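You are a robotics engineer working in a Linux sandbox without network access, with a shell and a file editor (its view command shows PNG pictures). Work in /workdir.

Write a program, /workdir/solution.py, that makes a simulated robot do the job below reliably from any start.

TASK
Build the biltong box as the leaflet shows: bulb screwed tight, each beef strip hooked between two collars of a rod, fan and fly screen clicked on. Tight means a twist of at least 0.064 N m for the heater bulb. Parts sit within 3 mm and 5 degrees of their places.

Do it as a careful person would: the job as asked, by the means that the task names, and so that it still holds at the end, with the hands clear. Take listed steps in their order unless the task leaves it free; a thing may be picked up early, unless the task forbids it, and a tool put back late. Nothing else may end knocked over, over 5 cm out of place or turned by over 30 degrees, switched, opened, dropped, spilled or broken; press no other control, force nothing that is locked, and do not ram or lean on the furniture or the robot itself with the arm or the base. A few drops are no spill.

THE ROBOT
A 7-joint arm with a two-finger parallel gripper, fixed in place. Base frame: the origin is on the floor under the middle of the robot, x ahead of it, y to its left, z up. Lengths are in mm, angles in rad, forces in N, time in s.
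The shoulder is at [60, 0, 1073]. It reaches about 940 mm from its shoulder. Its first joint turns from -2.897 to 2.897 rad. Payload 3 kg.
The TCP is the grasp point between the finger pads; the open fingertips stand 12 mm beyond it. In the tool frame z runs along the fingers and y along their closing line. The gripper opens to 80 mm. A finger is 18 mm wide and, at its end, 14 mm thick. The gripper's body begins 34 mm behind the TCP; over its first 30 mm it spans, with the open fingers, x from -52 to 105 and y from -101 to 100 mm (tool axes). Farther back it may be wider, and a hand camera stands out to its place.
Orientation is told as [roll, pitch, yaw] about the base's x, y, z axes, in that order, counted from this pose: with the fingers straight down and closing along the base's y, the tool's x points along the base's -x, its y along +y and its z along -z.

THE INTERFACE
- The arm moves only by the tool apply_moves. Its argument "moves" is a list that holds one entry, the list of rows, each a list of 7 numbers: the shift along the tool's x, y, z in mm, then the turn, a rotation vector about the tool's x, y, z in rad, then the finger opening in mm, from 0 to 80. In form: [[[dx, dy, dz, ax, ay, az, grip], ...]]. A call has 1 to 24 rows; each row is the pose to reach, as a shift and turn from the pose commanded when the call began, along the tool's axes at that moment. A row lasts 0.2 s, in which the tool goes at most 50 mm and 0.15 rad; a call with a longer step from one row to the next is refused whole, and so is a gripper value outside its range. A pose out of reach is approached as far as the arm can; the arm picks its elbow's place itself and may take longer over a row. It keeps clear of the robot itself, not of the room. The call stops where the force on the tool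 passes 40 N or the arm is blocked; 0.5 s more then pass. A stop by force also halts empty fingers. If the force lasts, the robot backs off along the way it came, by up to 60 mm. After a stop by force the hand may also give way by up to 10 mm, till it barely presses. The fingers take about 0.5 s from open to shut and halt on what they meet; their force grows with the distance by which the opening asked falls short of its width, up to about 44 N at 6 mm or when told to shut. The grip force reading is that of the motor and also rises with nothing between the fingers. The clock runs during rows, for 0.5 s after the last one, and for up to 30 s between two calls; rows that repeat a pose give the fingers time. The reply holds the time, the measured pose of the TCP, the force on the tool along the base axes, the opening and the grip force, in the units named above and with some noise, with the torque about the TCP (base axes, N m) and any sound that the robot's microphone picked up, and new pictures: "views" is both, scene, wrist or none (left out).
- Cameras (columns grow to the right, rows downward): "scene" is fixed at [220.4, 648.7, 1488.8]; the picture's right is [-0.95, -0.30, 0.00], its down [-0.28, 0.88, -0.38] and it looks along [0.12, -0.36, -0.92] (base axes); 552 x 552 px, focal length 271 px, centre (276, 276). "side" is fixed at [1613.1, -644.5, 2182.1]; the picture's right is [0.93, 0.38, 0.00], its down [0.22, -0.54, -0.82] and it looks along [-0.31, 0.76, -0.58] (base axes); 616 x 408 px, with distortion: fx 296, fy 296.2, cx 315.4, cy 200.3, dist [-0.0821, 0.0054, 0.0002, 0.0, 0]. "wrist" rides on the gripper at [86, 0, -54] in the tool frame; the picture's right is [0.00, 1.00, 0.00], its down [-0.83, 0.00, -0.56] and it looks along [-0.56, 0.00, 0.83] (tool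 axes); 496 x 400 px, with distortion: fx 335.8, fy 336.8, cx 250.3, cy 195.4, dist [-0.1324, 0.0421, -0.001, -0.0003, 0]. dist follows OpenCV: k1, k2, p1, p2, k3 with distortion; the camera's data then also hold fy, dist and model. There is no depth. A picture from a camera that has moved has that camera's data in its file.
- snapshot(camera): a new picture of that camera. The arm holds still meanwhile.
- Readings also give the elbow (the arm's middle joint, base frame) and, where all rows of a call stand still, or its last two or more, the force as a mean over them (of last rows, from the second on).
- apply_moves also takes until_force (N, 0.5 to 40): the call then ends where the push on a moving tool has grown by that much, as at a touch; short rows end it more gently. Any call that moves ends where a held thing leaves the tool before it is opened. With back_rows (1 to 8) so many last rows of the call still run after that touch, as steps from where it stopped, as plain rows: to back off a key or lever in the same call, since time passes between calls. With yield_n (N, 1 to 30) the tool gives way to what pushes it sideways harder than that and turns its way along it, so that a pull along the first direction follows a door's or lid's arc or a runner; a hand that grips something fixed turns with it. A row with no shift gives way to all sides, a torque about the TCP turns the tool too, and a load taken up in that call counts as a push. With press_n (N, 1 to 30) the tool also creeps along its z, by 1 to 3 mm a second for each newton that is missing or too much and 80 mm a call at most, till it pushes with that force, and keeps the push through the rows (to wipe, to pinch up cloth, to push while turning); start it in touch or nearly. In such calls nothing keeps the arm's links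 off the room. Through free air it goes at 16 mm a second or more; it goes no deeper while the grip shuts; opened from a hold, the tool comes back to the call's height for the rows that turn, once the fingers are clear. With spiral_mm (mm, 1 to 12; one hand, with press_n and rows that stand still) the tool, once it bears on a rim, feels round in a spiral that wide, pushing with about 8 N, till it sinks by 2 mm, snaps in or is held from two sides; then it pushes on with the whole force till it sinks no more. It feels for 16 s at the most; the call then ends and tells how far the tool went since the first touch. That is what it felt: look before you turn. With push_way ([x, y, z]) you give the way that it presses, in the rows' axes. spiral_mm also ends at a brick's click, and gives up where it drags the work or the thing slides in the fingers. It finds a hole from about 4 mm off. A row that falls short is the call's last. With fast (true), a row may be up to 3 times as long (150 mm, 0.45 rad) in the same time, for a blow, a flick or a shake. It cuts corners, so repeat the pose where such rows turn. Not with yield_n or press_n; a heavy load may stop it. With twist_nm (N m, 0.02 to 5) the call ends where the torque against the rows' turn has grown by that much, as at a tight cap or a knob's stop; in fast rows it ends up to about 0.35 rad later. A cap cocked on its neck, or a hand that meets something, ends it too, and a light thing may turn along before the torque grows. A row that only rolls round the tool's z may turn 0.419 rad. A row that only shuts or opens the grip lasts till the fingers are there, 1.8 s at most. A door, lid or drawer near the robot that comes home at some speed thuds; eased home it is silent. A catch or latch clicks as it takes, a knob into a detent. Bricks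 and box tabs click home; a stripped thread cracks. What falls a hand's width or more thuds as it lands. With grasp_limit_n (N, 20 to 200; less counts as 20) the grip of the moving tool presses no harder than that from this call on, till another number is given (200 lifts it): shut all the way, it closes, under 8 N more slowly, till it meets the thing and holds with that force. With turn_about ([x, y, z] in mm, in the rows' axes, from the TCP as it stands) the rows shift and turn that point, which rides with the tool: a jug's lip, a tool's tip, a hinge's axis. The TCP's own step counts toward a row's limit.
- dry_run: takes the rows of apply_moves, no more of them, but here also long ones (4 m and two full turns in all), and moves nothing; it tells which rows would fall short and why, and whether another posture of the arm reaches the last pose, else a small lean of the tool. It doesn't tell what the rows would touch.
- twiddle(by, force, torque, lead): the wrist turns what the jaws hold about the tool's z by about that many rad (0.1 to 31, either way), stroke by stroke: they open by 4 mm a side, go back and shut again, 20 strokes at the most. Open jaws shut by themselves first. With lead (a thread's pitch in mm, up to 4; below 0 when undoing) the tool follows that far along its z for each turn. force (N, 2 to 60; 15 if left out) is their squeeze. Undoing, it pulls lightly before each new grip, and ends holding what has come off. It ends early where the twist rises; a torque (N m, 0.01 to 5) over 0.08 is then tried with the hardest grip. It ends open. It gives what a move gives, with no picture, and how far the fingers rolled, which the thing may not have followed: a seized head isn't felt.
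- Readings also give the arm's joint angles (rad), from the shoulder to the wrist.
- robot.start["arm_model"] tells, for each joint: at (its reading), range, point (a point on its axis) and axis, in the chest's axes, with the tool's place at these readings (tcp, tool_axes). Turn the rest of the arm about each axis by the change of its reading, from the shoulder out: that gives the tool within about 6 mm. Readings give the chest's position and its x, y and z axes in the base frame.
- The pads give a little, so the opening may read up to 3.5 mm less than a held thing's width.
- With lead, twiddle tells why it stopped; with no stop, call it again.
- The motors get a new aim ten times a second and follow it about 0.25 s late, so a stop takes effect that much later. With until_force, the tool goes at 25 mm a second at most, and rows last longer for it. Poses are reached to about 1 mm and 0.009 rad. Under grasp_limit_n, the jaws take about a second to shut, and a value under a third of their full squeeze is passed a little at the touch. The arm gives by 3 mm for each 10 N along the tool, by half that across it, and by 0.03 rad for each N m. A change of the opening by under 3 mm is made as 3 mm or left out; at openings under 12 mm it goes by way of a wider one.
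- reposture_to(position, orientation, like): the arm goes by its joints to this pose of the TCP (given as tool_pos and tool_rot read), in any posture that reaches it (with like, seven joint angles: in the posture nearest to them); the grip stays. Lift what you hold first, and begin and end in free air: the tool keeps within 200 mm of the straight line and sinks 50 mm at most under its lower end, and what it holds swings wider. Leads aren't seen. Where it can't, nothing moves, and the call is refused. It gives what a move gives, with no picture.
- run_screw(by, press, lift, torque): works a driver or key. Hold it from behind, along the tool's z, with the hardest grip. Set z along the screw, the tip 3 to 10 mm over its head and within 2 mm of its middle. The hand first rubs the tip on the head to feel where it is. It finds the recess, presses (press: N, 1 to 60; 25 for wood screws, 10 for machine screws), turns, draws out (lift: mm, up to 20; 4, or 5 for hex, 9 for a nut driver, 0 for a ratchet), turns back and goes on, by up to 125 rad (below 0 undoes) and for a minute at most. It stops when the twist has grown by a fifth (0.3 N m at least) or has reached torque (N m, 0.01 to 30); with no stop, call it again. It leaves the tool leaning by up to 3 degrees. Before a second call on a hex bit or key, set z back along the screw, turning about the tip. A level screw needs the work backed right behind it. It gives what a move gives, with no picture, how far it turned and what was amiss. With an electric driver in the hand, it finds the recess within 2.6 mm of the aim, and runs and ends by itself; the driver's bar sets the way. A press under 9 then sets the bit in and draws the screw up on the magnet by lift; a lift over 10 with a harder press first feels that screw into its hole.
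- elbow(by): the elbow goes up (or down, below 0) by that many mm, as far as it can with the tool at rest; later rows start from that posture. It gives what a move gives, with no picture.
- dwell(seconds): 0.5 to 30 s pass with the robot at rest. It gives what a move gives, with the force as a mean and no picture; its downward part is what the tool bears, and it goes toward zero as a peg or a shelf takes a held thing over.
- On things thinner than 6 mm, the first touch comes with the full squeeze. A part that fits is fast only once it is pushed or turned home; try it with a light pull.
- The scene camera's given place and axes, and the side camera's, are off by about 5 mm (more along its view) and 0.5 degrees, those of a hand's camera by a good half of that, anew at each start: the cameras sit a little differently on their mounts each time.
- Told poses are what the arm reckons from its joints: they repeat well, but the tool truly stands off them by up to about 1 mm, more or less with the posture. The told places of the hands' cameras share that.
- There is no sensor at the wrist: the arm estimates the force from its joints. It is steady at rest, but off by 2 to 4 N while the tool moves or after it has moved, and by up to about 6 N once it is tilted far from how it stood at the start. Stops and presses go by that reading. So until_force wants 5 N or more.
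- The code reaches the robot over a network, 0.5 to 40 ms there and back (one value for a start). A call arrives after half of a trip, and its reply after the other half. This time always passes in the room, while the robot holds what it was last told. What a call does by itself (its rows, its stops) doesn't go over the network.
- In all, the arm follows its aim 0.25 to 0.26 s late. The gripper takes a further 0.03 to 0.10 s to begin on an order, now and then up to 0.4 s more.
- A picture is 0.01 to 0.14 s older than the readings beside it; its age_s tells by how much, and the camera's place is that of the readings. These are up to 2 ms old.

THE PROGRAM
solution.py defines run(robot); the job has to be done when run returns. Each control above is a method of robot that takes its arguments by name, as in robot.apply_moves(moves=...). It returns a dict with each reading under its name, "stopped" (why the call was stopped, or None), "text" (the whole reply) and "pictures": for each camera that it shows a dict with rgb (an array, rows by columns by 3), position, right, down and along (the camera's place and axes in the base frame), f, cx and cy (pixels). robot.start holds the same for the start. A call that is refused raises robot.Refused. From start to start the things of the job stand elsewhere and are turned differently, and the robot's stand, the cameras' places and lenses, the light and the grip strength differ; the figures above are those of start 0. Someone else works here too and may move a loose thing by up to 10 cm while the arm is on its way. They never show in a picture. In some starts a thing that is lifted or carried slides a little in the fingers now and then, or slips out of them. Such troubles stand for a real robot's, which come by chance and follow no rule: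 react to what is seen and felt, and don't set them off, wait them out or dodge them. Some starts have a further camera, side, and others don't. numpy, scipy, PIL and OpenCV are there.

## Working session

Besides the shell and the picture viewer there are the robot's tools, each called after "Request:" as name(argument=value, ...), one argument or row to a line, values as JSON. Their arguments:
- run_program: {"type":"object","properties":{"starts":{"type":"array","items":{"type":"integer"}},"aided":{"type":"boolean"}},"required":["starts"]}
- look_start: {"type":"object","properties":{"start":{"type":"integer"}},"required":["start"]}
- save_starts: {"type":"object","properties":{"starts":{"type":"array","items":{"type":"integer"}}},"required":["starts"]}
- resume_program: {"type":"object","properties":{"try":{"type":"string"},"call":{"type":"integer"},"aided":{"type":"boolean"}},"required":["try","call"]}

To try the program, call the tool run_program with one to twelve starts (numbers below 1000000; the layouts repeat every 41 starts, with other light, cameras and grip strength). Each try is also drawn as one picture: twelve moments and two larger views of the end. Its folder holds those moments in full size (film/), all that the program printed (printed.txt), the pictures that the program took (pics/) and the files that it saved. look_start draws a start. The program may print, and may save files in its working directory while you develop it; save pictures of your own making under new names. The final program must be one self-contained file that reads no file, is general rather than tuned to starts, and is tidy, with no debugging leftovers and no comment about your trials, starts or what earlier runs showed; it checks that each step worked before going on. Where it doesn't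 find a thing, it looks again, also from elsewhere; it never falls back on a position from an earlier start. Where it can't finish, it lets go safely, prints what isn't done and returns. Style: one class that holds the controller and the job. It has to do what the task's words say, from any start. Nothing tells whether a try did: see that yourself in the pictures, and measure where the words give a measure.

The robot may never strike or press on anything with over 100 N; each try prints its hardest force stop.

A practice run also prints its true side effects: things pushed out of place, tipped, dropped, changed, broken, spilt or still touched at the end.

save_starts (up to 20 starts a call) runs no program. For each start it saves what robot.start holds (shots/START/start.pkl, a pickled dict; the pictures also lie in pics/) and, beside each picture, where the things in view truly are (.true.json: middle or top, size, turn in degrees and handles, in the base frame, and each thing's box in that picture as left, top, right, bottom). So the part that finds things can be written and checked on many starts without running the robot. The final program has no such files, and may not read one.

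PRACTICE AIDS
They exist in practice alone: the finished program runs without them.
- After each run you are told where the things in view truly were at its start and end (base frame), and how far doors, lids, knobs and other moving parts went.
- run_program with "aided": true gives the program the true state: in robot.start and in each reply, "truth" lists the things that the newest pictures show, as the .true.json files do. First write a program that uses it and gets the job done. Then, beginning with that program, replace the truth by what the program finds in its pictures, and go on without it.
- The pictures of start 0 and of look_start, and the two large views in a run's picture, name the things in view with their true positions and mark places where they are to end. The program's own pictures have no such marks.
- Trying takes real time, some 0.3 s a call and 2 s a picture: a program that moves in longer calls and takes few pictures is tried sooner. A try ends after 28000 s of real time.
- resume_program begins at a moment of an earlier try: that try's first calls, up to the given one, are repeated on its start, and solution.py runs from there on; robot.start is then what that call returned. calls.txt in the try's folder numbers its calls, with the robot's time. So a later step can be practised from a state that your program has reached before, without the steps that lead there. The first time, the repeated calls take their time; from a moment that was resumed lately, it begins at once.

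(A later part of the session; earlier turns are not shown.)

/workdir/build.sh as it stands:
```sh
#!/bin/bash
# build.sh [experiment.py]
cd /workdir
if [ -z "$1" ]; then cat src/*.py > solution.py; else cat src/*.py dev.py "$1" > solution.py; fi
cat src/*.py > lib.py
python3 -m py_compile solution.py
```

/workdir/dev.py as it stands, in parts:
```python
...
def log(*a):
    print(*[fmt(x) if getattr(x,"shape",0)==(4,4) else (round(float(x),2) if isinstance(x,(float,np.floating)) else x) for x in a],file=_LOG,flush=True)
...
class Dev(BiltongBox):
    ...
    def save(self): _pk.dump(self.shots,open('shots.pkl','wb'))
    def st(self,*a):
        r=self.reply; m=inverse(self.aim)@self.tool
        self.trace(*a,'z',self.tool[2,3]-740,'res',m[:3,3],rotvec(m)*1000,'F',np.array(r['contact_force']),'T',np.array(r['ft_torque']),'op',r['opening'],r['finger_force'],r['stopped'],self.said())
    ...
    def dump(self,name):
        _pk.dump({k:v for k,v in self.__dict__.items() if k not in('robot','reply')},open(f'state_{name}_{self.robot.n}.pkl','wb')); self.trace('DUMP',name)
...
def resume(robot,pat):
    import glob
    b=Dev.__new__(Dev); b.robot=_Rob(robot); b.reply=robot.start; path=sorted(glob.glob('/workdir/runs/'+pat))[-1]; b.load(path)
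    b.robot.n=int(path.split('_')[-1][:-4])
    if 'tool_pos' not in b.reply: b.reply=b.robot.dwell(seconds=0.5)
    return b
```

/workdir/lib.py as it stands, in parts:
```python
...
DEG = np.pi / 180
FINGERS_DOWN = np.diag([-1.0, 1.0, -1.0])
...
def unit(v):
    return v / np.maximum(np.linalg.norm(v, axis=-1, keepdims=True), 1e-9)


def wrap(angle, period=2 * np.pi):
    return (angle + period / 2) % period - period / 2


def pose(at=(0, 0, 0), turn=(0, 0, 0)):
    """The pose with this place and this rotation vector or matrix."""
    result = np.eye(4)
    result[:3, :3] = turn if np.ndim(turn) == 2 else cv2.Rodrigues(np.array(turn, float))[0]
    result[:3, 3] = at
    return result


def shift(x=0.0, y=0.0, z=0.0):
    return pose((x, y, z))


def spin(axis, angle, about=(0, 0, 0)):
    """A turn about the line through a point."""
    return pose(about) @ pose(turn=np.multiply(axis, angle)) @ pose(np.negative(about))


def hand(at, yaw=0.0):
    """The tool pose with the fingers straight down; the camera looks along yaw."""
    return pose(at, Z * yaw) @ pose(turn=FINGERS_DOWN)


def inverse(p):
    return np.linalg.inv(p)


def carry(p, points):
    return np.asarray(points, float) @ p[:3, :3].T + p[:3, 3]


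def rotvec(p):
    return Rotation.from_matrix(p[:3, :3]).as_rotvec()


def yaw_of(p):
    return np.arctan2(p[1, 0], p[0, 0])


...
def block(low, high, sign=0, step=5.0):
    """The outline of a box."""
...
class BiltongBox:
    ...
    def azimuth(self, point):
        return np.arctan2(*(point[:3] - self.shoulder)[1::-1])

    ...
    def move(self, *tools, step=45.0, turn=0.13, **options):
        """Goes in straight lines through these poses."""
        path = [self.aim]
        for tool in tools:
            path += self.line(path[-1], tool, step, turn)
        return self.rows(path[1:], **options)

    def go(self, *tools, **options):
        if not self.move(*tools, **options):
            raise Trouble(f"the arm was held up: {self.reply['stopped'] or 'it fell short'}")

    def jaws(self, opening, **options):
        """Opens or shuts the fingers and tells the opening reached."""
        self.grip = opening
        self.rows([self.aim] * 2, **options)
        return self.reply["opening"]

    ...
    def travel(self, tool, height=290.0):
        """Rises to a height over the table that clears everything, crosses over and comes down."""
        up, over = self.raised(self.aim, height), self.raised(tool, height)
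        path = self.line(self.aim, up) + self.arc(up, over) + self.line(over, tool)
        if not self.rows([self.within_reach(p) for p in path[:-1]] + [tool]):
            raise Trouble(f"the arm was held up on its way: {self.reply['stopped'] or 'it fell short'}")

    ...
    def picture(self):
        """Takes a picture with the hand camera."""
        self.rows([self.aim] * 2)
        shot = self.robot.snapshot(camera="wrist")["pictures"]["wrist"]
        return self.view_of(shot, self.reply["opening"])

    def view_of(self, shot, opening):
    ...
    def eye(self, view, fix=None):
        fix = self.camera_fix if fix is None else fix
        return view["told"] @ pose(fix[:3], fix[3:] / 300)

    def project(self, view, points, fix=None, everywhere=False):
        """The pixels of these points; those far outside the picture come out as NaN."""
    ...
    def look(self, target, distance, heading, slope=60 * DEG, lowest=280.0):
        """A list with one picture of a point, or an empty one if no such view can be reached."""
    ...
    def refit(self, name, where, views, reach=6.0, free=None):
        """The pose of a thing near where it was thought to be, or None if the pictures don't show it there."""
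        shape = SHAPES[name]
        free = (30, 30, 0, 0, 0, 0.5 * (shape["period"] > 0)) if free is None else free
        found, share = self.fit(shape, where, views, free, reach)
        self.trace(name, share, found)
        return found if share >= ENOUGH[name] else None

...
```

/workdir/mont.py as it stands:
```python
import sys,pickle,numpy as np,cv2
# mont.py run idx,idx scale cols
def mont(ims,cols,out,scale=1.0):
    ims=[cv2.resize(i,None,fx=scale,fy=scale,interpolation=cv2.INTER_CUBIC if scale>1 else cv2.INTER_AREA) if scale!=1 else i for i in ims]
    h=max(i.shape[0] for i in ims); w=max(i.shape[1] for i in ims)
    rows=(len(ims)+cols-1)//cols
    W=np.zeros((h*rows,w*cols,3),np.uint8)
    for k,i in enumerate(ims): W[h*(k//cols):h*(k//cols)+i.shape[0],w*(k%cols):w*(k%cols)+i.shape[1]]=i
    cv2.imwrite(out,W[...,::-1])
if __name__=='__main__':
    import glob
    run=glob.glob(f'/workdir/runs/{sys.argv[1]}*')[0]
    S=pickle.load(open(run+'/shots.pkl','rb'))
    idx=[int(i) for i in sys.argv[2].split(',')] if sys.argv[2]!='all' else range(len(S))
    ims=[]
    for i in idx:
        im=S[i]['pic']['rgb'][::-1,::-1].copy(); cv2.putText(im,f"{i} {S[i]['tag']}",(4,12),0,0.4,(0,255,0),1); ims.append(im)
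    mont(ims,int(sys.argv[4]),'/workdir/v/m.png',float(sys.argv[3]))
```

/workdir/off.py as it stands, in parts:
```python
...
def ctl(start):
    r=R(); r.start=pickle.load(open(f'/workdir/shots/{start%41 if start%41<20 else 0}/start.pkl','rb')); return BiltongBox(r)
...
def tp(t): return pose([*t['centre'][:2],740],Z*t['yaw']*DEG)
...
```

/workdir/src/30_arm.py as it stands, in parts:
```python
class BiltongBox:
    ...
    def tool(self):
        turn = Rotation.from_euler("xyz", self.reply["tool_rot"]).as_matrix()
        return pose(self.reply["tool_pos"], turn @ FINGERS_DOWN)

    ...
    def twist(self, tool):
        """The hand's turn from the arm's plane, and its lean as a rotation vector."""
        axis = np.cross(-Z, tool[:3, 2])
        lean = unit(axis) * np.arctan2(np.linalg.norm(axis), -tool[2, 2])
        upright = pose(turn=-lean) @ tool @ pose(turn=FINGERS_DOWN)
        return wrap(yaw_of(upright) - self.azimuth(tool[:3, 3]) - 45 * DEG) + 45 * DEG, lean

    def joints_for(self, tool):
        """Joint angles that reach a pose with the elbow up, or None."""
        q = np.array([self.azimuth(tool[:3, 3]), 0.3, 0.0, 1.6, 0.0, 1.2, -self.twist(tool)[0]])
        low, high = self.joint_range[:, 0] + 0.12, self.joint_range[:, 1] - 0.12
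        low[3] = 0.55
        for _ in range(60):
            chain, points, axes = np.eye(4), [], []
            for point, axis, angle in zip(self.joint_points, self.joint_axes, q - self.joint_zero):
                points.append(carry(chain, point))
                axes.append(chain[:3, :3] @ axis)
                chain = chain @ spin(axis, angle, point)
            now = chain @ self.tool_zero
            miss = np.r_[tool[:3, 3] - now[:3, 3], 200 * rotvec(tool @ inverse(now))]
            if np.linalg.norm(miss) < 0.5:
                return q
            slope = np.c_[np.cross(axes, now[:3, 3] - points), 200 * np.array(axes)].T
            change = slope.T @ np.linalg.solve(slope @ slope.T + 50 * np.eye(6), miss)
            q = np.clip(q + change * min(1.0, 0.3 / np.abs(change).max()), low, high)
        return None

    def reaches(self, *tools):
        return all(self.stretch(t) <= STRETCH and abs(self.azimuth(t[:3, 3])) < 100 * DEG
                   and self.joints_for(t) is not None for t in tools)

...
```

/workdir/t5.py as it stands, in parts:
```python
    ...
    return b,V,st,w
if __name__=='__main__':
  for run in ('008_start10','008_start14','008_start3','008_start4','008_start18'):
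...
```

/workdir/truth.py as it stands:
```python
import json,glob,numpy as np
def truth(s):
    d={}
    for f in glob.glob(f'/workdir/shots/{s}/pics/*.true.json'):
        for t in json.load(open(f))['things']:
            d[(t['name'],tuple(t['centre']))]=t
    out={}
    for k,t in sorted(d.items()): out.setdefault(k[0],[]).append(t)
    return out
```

```bash
cd /workdir && ./L 1 250
```

```text
/workdir/runs/015_start9
tw 0 ang 0.28 z 75.7 [-0.6, 0.1, 1.3] [-0.03, 0.12, -0.07] None fingers rolled: 0.576 | strokes: 1
[(' frame', [490.0, 347.0, 852.0], -51.0)]
tw 1 ang 0.28 z 75.5 [-1.5, -1.1, 0.1] [0.11, -0.24, 0.1] None fingers rolled: 0.576 | strokes: 1
tw 2 ang 0.28 z 75.9 [-1.2, 1.1, 1.0] [-0.25, -0.2, 0.0] None fingers rolled: 0.576 | strokes: 1
tw 3 ang 0.28 z 75.4 [-1.1, -1.2, 0.9] [0.06, -0.21, -0.08] None fingers rolled: 0.576 | strokes: 1
tw 4 ang 0.28 z 75.9 [0.3, -0.9, 0.3] [0.29, -0.28, -0.02] None fingers rolled: 0.576 | strokes: 1
[(' frame', [490.0, 347.0, 852.0], -51.0)]
tw 5 ang 0.28 z 75.5 [-1.0, -1.0, 0.8] [0.02, -0.16, -0.02] None fingers rolled: 0.576 | strokes: 1
tw 6 ang 0.28 z 76.1 [-0.7, -0.2, 1.9] [-0.02, 0.06, 0.08] None fingers rolled: 0.576 | strokes: 1
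tw 7 ang 0.28 z 75.5 [-0.8, 0.4, 0.2] [-0.13, -0.21, -0.12] None fingers rolled: 0.576 | strokes: 1
tw 8 ang 0.28 z 75.5 [-0.8, 1.3, -0.3] [-0.16, -0.29, -0.13] None fingers rolled: 0.576 | strokes: 1
[(' frame', [490.0, 347.0, 852.0], -51.0)]
tw 9 ang 0.28 z 75.3 [-1.1, 0.2, 0.4] [0.01, -0.15, -0.07] None fingers rolled: 0.576 | strokes: 1
tw 10 ang -0.04 z 75.5 [-0.9, -0.9, 0.5] [-0.05, -0.14, 0.0] the twist at the wrist rose to the torque asked for fingers rolled: 0.175 | strokes: 2 | stopped: the twist at the wrist rose to the torque asked for
[(' frame', [490.0, 347.0, 852.0], -51.0)]
tw 11 ang -0.22 z 75.6 [-1.5, 0.4, 0.7] [-0.06, -0.05, 0.04] the twist at the wrist rose to the torque asked for fingers rolled: 0.017 | strokes: 2 | stopped: the twist at the wrist rose to the torque asked for
[(' frame', [490.0, 347.0, 852.0], -51.0)]
tw 12 ang -0.29 z 75.6 [-1.5, -0.7, 1.0] [0.0, -0.24, -0.11] the twist at the wrist rose to the torque asked for fingers rolled: 0.0 | strokes: 2 | stopped: the twist at the wrist rose to the torque asked for
[(' frame', [490.0, 347.0, 852.0], -51.0), ('r bulb', [491.0, 348.0, 788.0], 143.0)]
tw 13 ang -0.29 z 75.8 [-0.1, 0.4, -0.5] [-0.09, 0.06, -0.06] the twist at the wrist rose to the torque asked for fingers rolled: 0.017 | strokes: 2 | stopped: the twist at the wrist rose to the torque asked for
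[(' frame', [490.0, 347.0, 852.0], -51.0)]
[188 p-1] DUMP tight
force ang -0.21 z 75.9 [0.7, 0.3, 0.2] [-0.26, -0.01, 0.11] None 
force ang -0.1 z 75.9 [-1.1, 0.2, 0.3] [-0.07, -0.12, 0.43] None 
[(' frame', [490.0, 347.0, 852.0], -51.0), ('r bulb', [491.0, 348.0, 787.0], 138.0)]
force ang -0.0 z 76.0 [0.6, -0.5, 0.9] [0.01, -0.01, 0.27] None 
force ang 0.09 z 76.1 [-1.3, 0.6, 0.3] [-0.21, -0.27, 0.07] None 
[(' frame', [490.0, 347.0, 852.0], -51.0), ('r bulb', [491.0, 348.0, 787.0], 138.0)]
force ang 0.19 z 76.2 [-1.6, 0.7, 1.2] [-0.03, -0.11, 0.34] None 
force ang 0.3 z 76.3 [-1.3, 0.5, 0.9] [-0.04, -0.31, 0.24] None 
[(' frame', [490.0, 347.0, 852.0], -51.0), ('r bulb', [491.0, 348.0, 787.0], 138.0)]
```

```bash
cd /workdir
cat > exp.py <<'EOF'
def run(robot):
    b=resume(robot,'009*/state_survey*'); b.aim=b.tool
    def facing(where,local):
        az=b.azimuth(where[:3,3]); return where@spin(Z,np.pi*(abs(wrap(yaw_of(where)+local-az))>np.pi/2))
    try:
        F=b.place['frame']; P=facing(b.place['plate'],np.pi/2)
        g=hand(17.5*Z,np.pi/2)
        b.travel(shift(z=150)@P@g); P=b.refit('plate',P,[b.picture()])
        b.jaws(30); b.go(shift(z=30)@P@g); b.go(P@g,step=10); b.st('down'); b.jaws(0,grasp_limit_n=200); b.st('grip')
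        held=inverse(b.tool)@P; log('held',held)
        b.go(shift(z=40)@b.aim,step=15); b.st('up')
        G=facing(F,np.pi/2)
        b.travel(G@shift(z=260)@inverse(held)); G=b.refit('frame',G,[b.picture()])
        b.go(G@shift(z=95)@inverse(held),step=25); b.st('in'); b.picture()
        b.move(G@shift(z=60)@inverse(held),step=3,until_force=7); b.st('touch'); b.picture()
        b.jaws(30); b.go(shift(z=150)@b.aim); b.picture()
        # end panels
        W=facing(b.place['white'],np.pi/2); log('W',W)
        for k,y in enumerate((-120,-80)):
            E=W@shift(y=y); b.grip=80
            g=hand(203*Z,0)
            vs=b.look(carry(E,150*Z),300,yaw_of(E)+90*DEG,55*DEG)
            b.travel(shift(z=80)@E@g); vs+=[b.picture()]
            E=b.refit('end',E,vs,free=(10,10,0,0.05,0,0.05),reach=8)
            b.jaws(14); b.go(shift(z=25)@E@g); b.move(E@g,step=5,until_force=8); b.st('down'); b.jaws(0); b.st('grip'); b.picture()
            held=inverse(b.tool)@E; log('held',held)
            b.go(E@shift(z=45)@g,step=10); b.st('up')
            Q=facing(G@shift(x=99*(1-2*k))@spin(Z,np.pi/2),0)
            h=pose((held[0,3],0,held[2,3]),FINGERS_DOWN)
            b.travel(Q@shift(z=232)@inverse(h),450); b.st('over'); G2=b.refit('frame',G,[b.picture()]); Q=G2@inverse(G)@Q; G=G2
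            b.go(Q@shift(z=218)@inverse(h),step=5); b.st('over'); b.dump('panel')
            ok=b.move(Q@shift(z=195)@inverse(h),step=2,until_force=6); b.st('mouth',ok); b.picture()
            if not ok: break
            ok=b.move(Q@shift(z=5)@inverse(h),step=5,until_force=10); b.st('bottom',ok); b.picture()
            b.jaws(14); b.go(shift(z=60)@b.aim)
    except Trouble as e: print('TROUBLE',e,b.reply['text'][:300])
    finally: b.save()
EOF
./build.sh exp.py; sed -n 36,38p runs/009_start9/calls.txt
```

```text
36 48.0 s apply_moves
37 48.0 s snapshot
38 57.2 s apply_moves
```

Request:
resume_program(
  try="runs/009_start9",
  call=37,
  aided=true,
)

```text
start 9: the program ran to its end; ended at 56 s after 5 calls; force stops 1, the hardest at 92 N; side effects: none; picture: runs/016_start9/film.png
truly, at the start (base frame, mm): biltong box frame middle [490.0, 347.0, 852.0], turned -51.0 degrees; drip plate middle [626.0, 209.0, 749.0], turned 47.0 degrees; notched end panel middle [340.0, 519.0, 852.0], turned -15.0 degrees; notched end panel middle [350.0, 558.0, 852.0], turned -15.0 degrees; clear front panel middle [361.0, 596.0, 852.0], turned -15.0 degrees; white back panel middle [372.0, 635.0, 852.0], turned -15.0 degrees; hanging rod middle [313.0, 217.0, 758.0], turned -28.0 degrees; hanging rod middle [330.0, 248.0, 758.0], turned -28.0 degrees; hanging rod middle [347.0, 280.0, 758.0], turned -28.0 degrees; hooked beef strip middle [656.0, 48.0, 828.0], turned 50.0 degrees; hooked beef strip middle [679.0, 76.0, 828.0], turned 50.0 degrees; hooked beef strip middle [703.0, 104.0, 828.0], turned 50.0 degrees; hooked beef strip middle [727.0, 133.0, 828.0], turned 50.0 degrees; hooked beef strip middle [750.0, 161.0, 828.0], turned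 50.0 degrees; hooked beef strip middle [774.0, 190.0, 828.0], turned 50.0 degrees; biltong box lid middle [161.0, 476.0, 754.0], turned -44.0 degrees
truly, at the end (base frame, mm): biltong box frame middle [490.0, 347.0, 852.0], turned -51.0 degrees; drip plate middle [626.0, 209.0, 749.0], turned 47.0 degrees; notched end panel middle [340.0, 519.0, 852.0], turned -15.0 degrees; notched end panel middle [350.0, 558.0, 852.0], turned -15.0 degrees; clear front panel middle [361.0, 596.0, 852.0], turned -15.0 degrees; white back panel middle [372.0, 635.0, 852.0], turned -15.0 degrees; hanging rod middle [313.0, 217.0, 758.0], turned -28.0 degrees; hanging rod middle [330.0, 248.0, 758.0], turned -28.0 degrees; hanging rod middle [347.0, 280.0, 758.0], turned -28.0 degrees; hooked beef strip middle [656.0, 48.0, 828.0], turned 50.0 degrees; hooked beef strip middle [679.0, 76.0, 828.0], turned 50.0 degrees; hooked beef strip middle [703.0, 104.0, 828.0], turned 50.0 degrees; hooked beef strip middle [727.0, 133.0, 828.0], turned 50.0 degrees; hooked beef strip middle [750.0, 161.0, 828.0], turned 50.0 degrees; hooked beef strip middle [774.0, 190.0, 828.0], turned 50.0 degrees; biltong box lid middle [161.0, 476.0, 754.0], turned -44.0 degrees
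TROUBLE the arm was held up: stopped in row 3: the force on the tool passed its limit at 92 N (the readings are from after the stop); the commanded pose is now the measured one time_s: 55.9
tool_pos: [626.5, 207.0, 802.8]
tool_rot: [-0.003, 0.002, -0.749]
contact_force: [1.2, -0.7, 1.8]
ft_torque: [-0.01, 0.08, 0.04]
opening: 30.4
finger_force: 0.1
joint angles: [0.517, 0.588, -0.162, 2.0, 0.166, 0.569, 0.99]
elbow: [278.0, 108.1, 1291.0]
joints allow a turn about the tool
```

```bash
cd /workdir && ./L 1 250; python3 mont.py $(ls runs | tail -1) all 0.8 5
```

```text
/workdir/runs/016_start9
[40 p0] plate 0.98 [625.55 208.21 740.  ] yaw -132.90 z [0.0, 0.0, 1.0]
```

View /workdir/v/m.png

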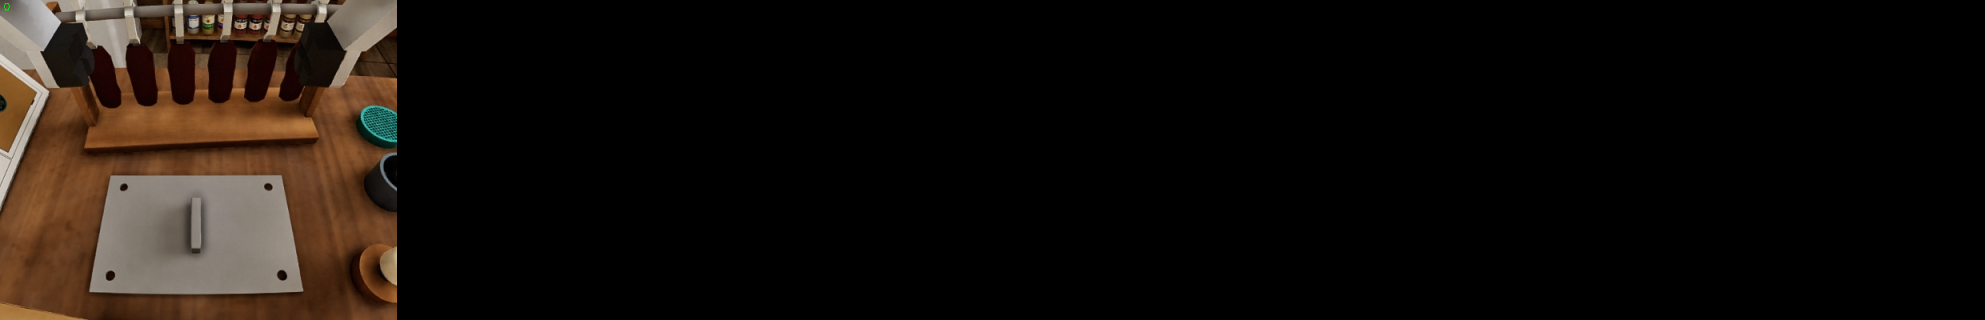

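```bash
cd /workdir && ls runs/016_start9/film; python3 -c "
import cv2,glob
f=sorted(glob.glob('runs/016_start9/film/*.png')); print([cv2.imread(x).shape for x in f[-3:]], cv2.imread('runs/016_start9/film.png').shape)"
```

```text
00_0s.png
01_6s.png
02_14s.png
03_14s.png
04_19s.png
05_29s.png
06_36s.png
07_41s.png
08_47s.png
09_47s.png
10_52s.png
11_56s.png
[(400, 640, 3), (400, 640, 3), (400, 640, 3)] (1000, 1280, 3)
```

View /workdir/runs/016_start9/film.png

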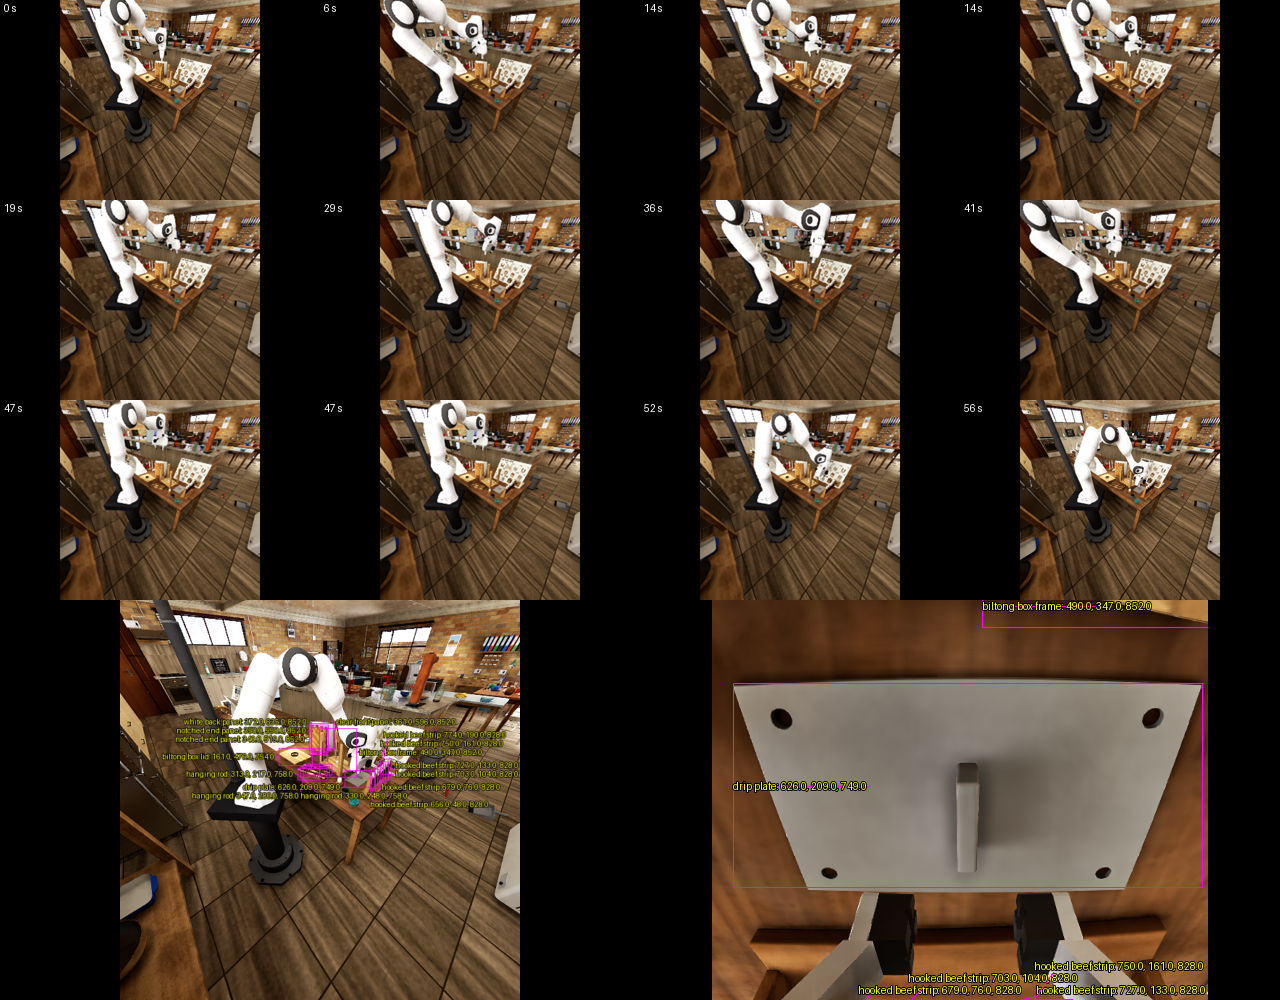

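```bash
cd /workdir && python3 - <<'EOF'
p='src/30_arm.py'; s=open(p).read()
a=s.index('    def joints_for'); e=s.index('    def reaches')
s=s[:a]+'''    def links(self, joints):
        """A point on each joint's axis, the axes and the tool's pose at these joint angles."""
        chain, points, axes = np.eye(4), [], []
        for point, axis, angle in zip(self.joint_points, self.joint_axes, joints - self.joint_zero):
            points.append(carry(chain, point))
            axes.append(chain[:3, :3] @ axis)
            chain = chain @ spin(axis, angle, point)
        return np.array(points), np.array(axes), chain @ self.tool_zero

    def joints_for(self, tool, joints=None):
        """Joint angles that reach a pose, near the given ones or else with the elbow up; or None."""
        if joints is None:
            joints = [self.azimuth(tool[:3, 3]), 0.3, 0.0, 1.6, 0.0, 1.2, -self.twist(tool)[0]]
        low, high = self.joint_range[:, 0] + 0.12, self.joint_range[:, 1] - 0.12
        low[3] = 0.55
        for _ in range(60):
            points, axes, now = self.links(np.array(joints))
            miss = np.r_[tool[:3, 3] - now[:3, 3], 200 * rotvec(tool @ inverse(now))]
            if np.linalg.norm(miss) < 0.5:
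                return np.array(joints)
            slope = np.c_[np.cross(axes, now[:3, 3] - points), 200 * axes].T
            change = slope.T @ np.linalg.solve(slope @ slope.T + 50 * np.eye(6), miss)
            joints = np.clip(joints + change * min(1.0, 0.3 / np.abs(change).max()), low, high)
        return None

'''+s[e:]
open(p,'w').write(s)
EOF
./build.sh; cat > t4.py <<'EOF'
from off import *
b=ctl(0); print(b.joint_range.T); q=np.array(b.reply['joint angles']); P,A,Tl=b.links(q); print(P,A,Tl)
q=np.array([0.517, 0.588, -0.162, 2.0, 0.166, 0.569, 0.99]); b=ctl(9); P,A,Tl=b.links(q); print(P[4:],A[4:],Tl[:3,3]); q2=b.joints_for(Tl); print(q2,b.links(q2)[0][4:])
ims=[]
for s,cam in ((0,'scene'),(0,'side'),(9,'scene'),(9,'side'),(3,'scene'),(3,'side'),(5,'scene'),(5,'side')):
    b=ctl(s); pic=b.reply['pictures'].get(cam)
    if pic is None: continue
    v=b.view_of(pic,80); P,A,Tl=b.links(np.array(b.reply['joint angles']))
    W=P[5]; a=A[5]
    sc=3; im=cv2.resize(pic['rgb'],None,fx=sc,fy=sc,interpolation=cv2.INTER_CUBIC)
    def dots(pts,col):
        for p in b.project(v,pts,everywhere=True): cv2.circle(im,tuple(np.round((p+.5)*sc-.5).astype(int)),1,col,-1)
    u=unit(np.cross(a,Z)); w=np.cross(a,u); th=np.linspace(0,6.28,40)
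    for t,col in ((-56,(255,0,0)),(56,(0,255,0)),(130,(0,0,255)),(-130,(255,0,255))): dots(W+t*a+50*(np.outer(np.cos(th),u)+np.outer(np.sin(th),w)),col)
    dots(carry(Tl,block((-32,-102,-126),(32,102,-34))[:,:3]),(0,255,255)); dots(carry(Tl,block((60,-45,-90),(105,45,-34))[:,:3]),(255,255,0))
    c=((b.project(v,[carry(Tl,(0,0,-150))],everywhere=True)[0])*sc).astype(int); c=np.clip(c,240,np.array(im.shape[1::-1])-240)
    ims.append(im[c[1]-240:c[1]+240,c[0]-240:c[0]+240])
mont(ims,4,'v/m.png')
EOF
python3 t4.py
```

```text
[[-2.86 -1.73 -2.86  0.1  -2.86 -0.58 -3.65]
 [ 2.86  1.73  2.86  3.04  2.86  3.12  2.08]]
[[  60.     -0.1  1072.9 ]
 [  60.     -0.1  1072.9 ]
 [  28.02 -100.22 1370.93]
 [  34.96  -22.51 1397.71]
 [  85.67  340.26 1255.93]
 [  85.67  340.26 1255.93]
 [  99.54  427.42 1149.09]] [[ 0.    0.    1.  ]
 [-0.95  0.3   0.  ]
 [-0.1  -0.32  0.94]
 [-0.99  0.11 -0.07]
 [ 0.13  0.83 -0.55]
 [-0.99  0.16  0.  ]
 [-0.    0.   -1.  ]] [[  -1.      0.     -0.     99.33]
 [   0.      1.      0.    427.59]
 [   0.      0.     -1.   1049.09]
 [   0.      0.      0.      1.  ]]
[[ 541.2   187.15 1010.21]
 [ 541.2   187.15 1010.21]
 [ 626.3   208.05  902.96]] [[ 0.52  0.13 -0.84]
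 [-0.24  0.97 -0.  ]
 [-0.   -0.   -1.  ]] [626.01 207.82 802.96]
[ 0.35  0.58 -0.    2.   -0.    0.56  1.1 ] [[ 544.05  177.79 1010.23]
 [ 544.05  177.79 1010.23]
 [ 626.28  208.05  902.97]]
```

View /workdir/v/m.png

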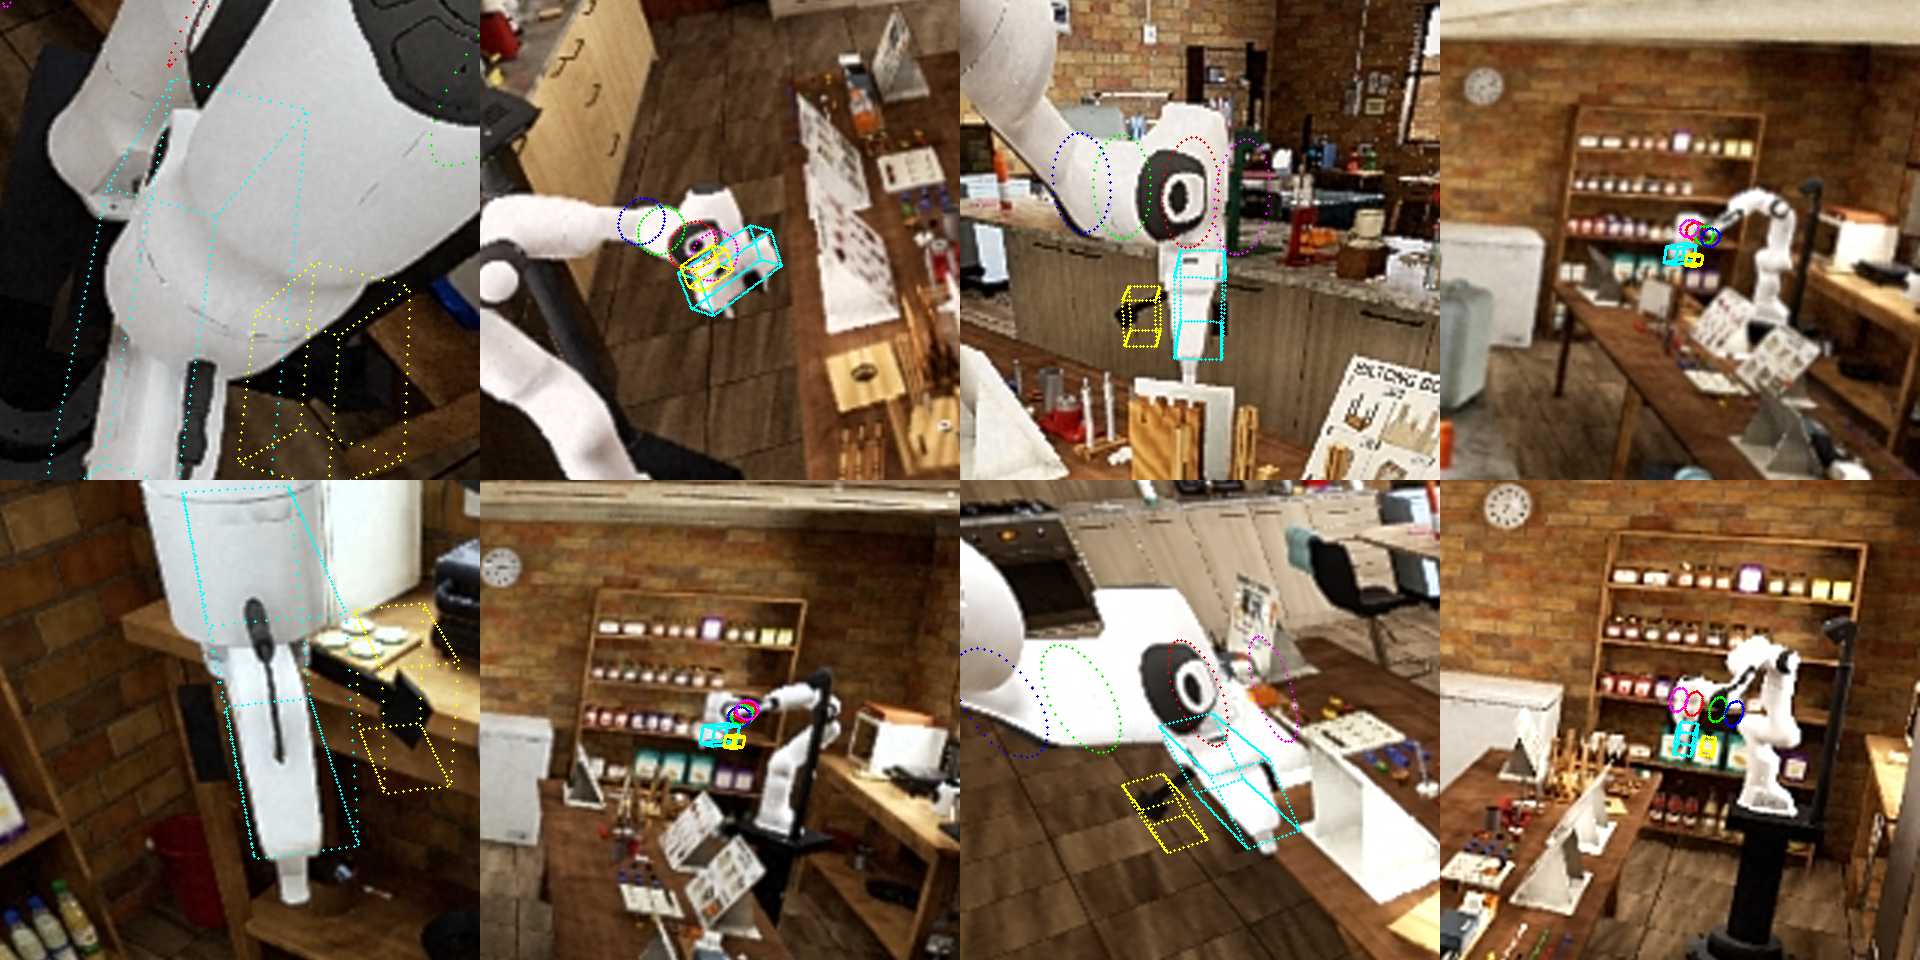

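```bash
cd /workdir
cat > lay.py <<'EOF'
from off import *
def layout(s):
    T=truth(s); b=ctl(s)
    def away(p,loc):
        return p@spin(Z,np.pi*(abs(wrap(yaw_of(p)+loc-b.azimuth(p[:3,3])))>np.pi/2))
    W=away(tp(T['white back panel'][0]),np.pi/2)
    ys=[carry(inverse(W),t['centre'])[1] for k in('notched end panel','clear front panel','white back panel') for t in T[k]]
    H=T['hooked beef strip']; S=away(pose([*np.mean([h['centre'][:2] for h in H],0),740],Z*H[0]['yaw']*DEG),0)
    R=T['hanging rod']; C=pose([*np.mean([h['centre'][:2] for h in R],0),740],Z*R[0]['yaw']*DEG)
    return b,dict(frame=tp(T['biltong box frame'][0])@shift(y=1.5),rack=W@shift(y=np.mean(ys)),lid=tp(T['biltong box lid'][0]),plate=tp(T['drip plate'][0]),stand=S,cradle=C),ys
HALF=dict(frame=(110,80),rack=(94.5,84),lid=(110,80),plate=(83,53),stand=(120,40),cradle=(111,50))
def drawlay(b,L,extra=(),tag=''):
    im=np.full((380,380,3),255,np.uint8); az=b.azimuth(L['frame'][:3,3]); R=inverse(pose([*b.shoulder[:2],740],Z*az))
    def px(p): q=carry(R,p); return np.c_[190-q[:,1]*.38,400-(q[:,0]-100)*.45*.38/.45-60].astype(np.int32)
    for r,c in ((803,(0,160,0)),(746,(0,0,200))):
        t=np.linspace(-1,1,60)+az; cv2.polylines(im,[px(np.c_[60+r*np.cos(t),r*np.sin(t),t])],False,c,1)
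    for k,p in list(L.items())+list(extra):
        x,y=HALF[k]; col=(0,0,0) if p is L[k] else (255,0,0)
        cv2.polylines(im,[px(carry(p,[(x,y,0),(x,-y,0),(-x,-y,0),(-x,y,0)]))],True,col,1)
        if k=='rack':
            for yy,w in((-60,64),(-20,64),(20,94),(60,94)): cv2.polylines(im,[px(carry(p,[(w,yy,0),(-w,yy,0)]))],False,(200,100,0) if p is L[k] else col,1)
        if k=='frame': cv2.polylines(im,[px(carry(p,[(88,69,0),(-88,69,0)]))],False,(200,100,0),2)
    cv2.putText(im,tag,(4,14),0,.5,(0,0,0),1); return im
if __name__=='__main__':
    ims=[]
    for s in range(20):
        b,L,ys=layout(s); r=lambda p:np.linalg.norm(p[:2,3]-b.shoulder[:2]); rel=lambda p,l:np.degrees(wrap(yaw_of(p)+l-b.azimuth(p[:3,3])))
        print(s,f"rack r {r(L['rack']):.0f} rel {rel(L['rack'],np.pi/2):.0f} az {np.degrees(b.azimuth(L['rack'][:3,3])):.0f}| frame r {r(L['frame']):.0f} rel {rel(L['frame'],np.pi/2):.0f} | stand r {r(L['stand']):.0f} rel {rel(L['stand'],0):.0f} | plate r {r(L['plate']):.0f} lid r {r(L['lid']):.0f} rods r {r(L['cradle']):.0f}",np.round(ys))
        ims.append(drawlay(b,L,tag=str(s)))
    mont(ims,5,'v/m.png')
EOF
python3 lay.py
```

```text
0 rack r 773 rel -13 az 64| frame r 680 rel -14 | stand r 747 rel 22 | plate r 650 lid r 598 rods r 488 [-120.  -80.  -40.   -0.]
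1 rack r 792 rel -6 az 69| frame r 683 rel -7 | stand r 700 rel 27 | plate r 640 lid r 614 rods r 493 [-119.  -80.  -39.    0.]
2 rack r 733 rel -42 az 76| frame r 567 rel -10 | stand r 619 rel 20 | plate r 567 lid r 535 rods r 372 [-120.  -81.  -40.    0.]
3 rack r 739 rel -34 az 67| frame r 610 rel -178 | stand r 666 rel 31 | plate r 694 lid r 557 rods r 442 [-121.  -80.  -40.    0.]
4 rack r 871 rel -51 az 74| frame r 740 rel 168 | stand r 704 rel 10 | plate r 764 lid r 736 rods r 535 [-120.  -79.  -39.    0.]
5 rack r 859 rel -24 az 26| frame r 741 rel 158 | stand r 693 rel 13 | plate r 671 lid r 704 rods r 534 [-119.  -79.  -39.    0.]
6 rack r 785 rel -48 az 64| frame r 670 rel 0 | stand r 709 rel 30 | plate r 647 lid r 578 rods r 473 [-119.  -80.  -40.    0.]
7 rack r 769 rel -28 az 70| frame r 563 rel 13 | stand r 606 rel 27 | plate r 560 lid r 534 rods r 366 [-119.  -79.  -40.   -0.]
8 rack r 676 rel -5 az 67| frame r 506 rel -1 | stand r 628 rel 30 | plate r 611 lid r 523 rods r 348 [-120.  -81.  -40.    0.]
9 rack r 649 rel 12 az 63| frame r 554 rel 0 | stand r 666 rel 40 | plate r 603 lid r 487 rods r 367 [-120.  -80.  -41.    0.]
10 rack r 653 rel -30 az -27| frame r 502 rel 5 | stand r 641 rel 35 | plate r 527 lid r 418 rods r 300 [-120.  -80.  -40.    0.]
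11 rack r 781 rel -12 az 72| frame r 583 rel -13 | stand r 650 rel 25 | plate r 674 lid r 562 rods r 422 [-120.  -80.  -40.    0.]
12 rack r 800 rel -26 az 69| frame r 616 rel -18 | stand r 630 rel 18 | plate r 584 lid r 596 rods r 424 [-120.  -80.  -40.    0.]
13 rack r 734 rel -9 az 26| frame r 573 rel -7 | stand r 589 rel 20 | plate r 546 lid r 548 rods r 351 [-119.  -79.  -40.    0.]
14 rack r 700 rel -27 az 17| frame r 493 rel 105 | stand r 639 rel 40 | plate r 534 lid r 433 rods r 297 [-120.  -80.  -40.    0.]
15 rack r 794 rel -19 az 65| frame r 594 rel -162 | stand r 683 rel 25 | plate r 619 lid r 605 rods r 405 [-120.  -79.  -39.   -0.]
16 rack r 654 rel -26 az 66| frame r 537 rel -164 | stand r 669 rel 33 | plate r 603 lid r 486 rods r 360 [-120.  -80.  -40.    0.]
17 rack r 782 rel -15 az 65| frame r 644 rel 1 | stand r 715 rel 24 | plate r 662 lid r 626 rods r 462 [-120.  -80.  -40.    0.]
18 rack r 872 rel -25 az 69| frame r 671 rel -96 | stand r 666 rel 16 | plate r 673 lid r 750 rods r 478 [-120.  -79.  -40.    0.]
19 rack r 669 rel -28 az 26| frame r 541 rel -6 | stand r 610 rel 28 | plate r 571 lid r 516 rods r 324 [-120.  -80.  -40.    0.]
```

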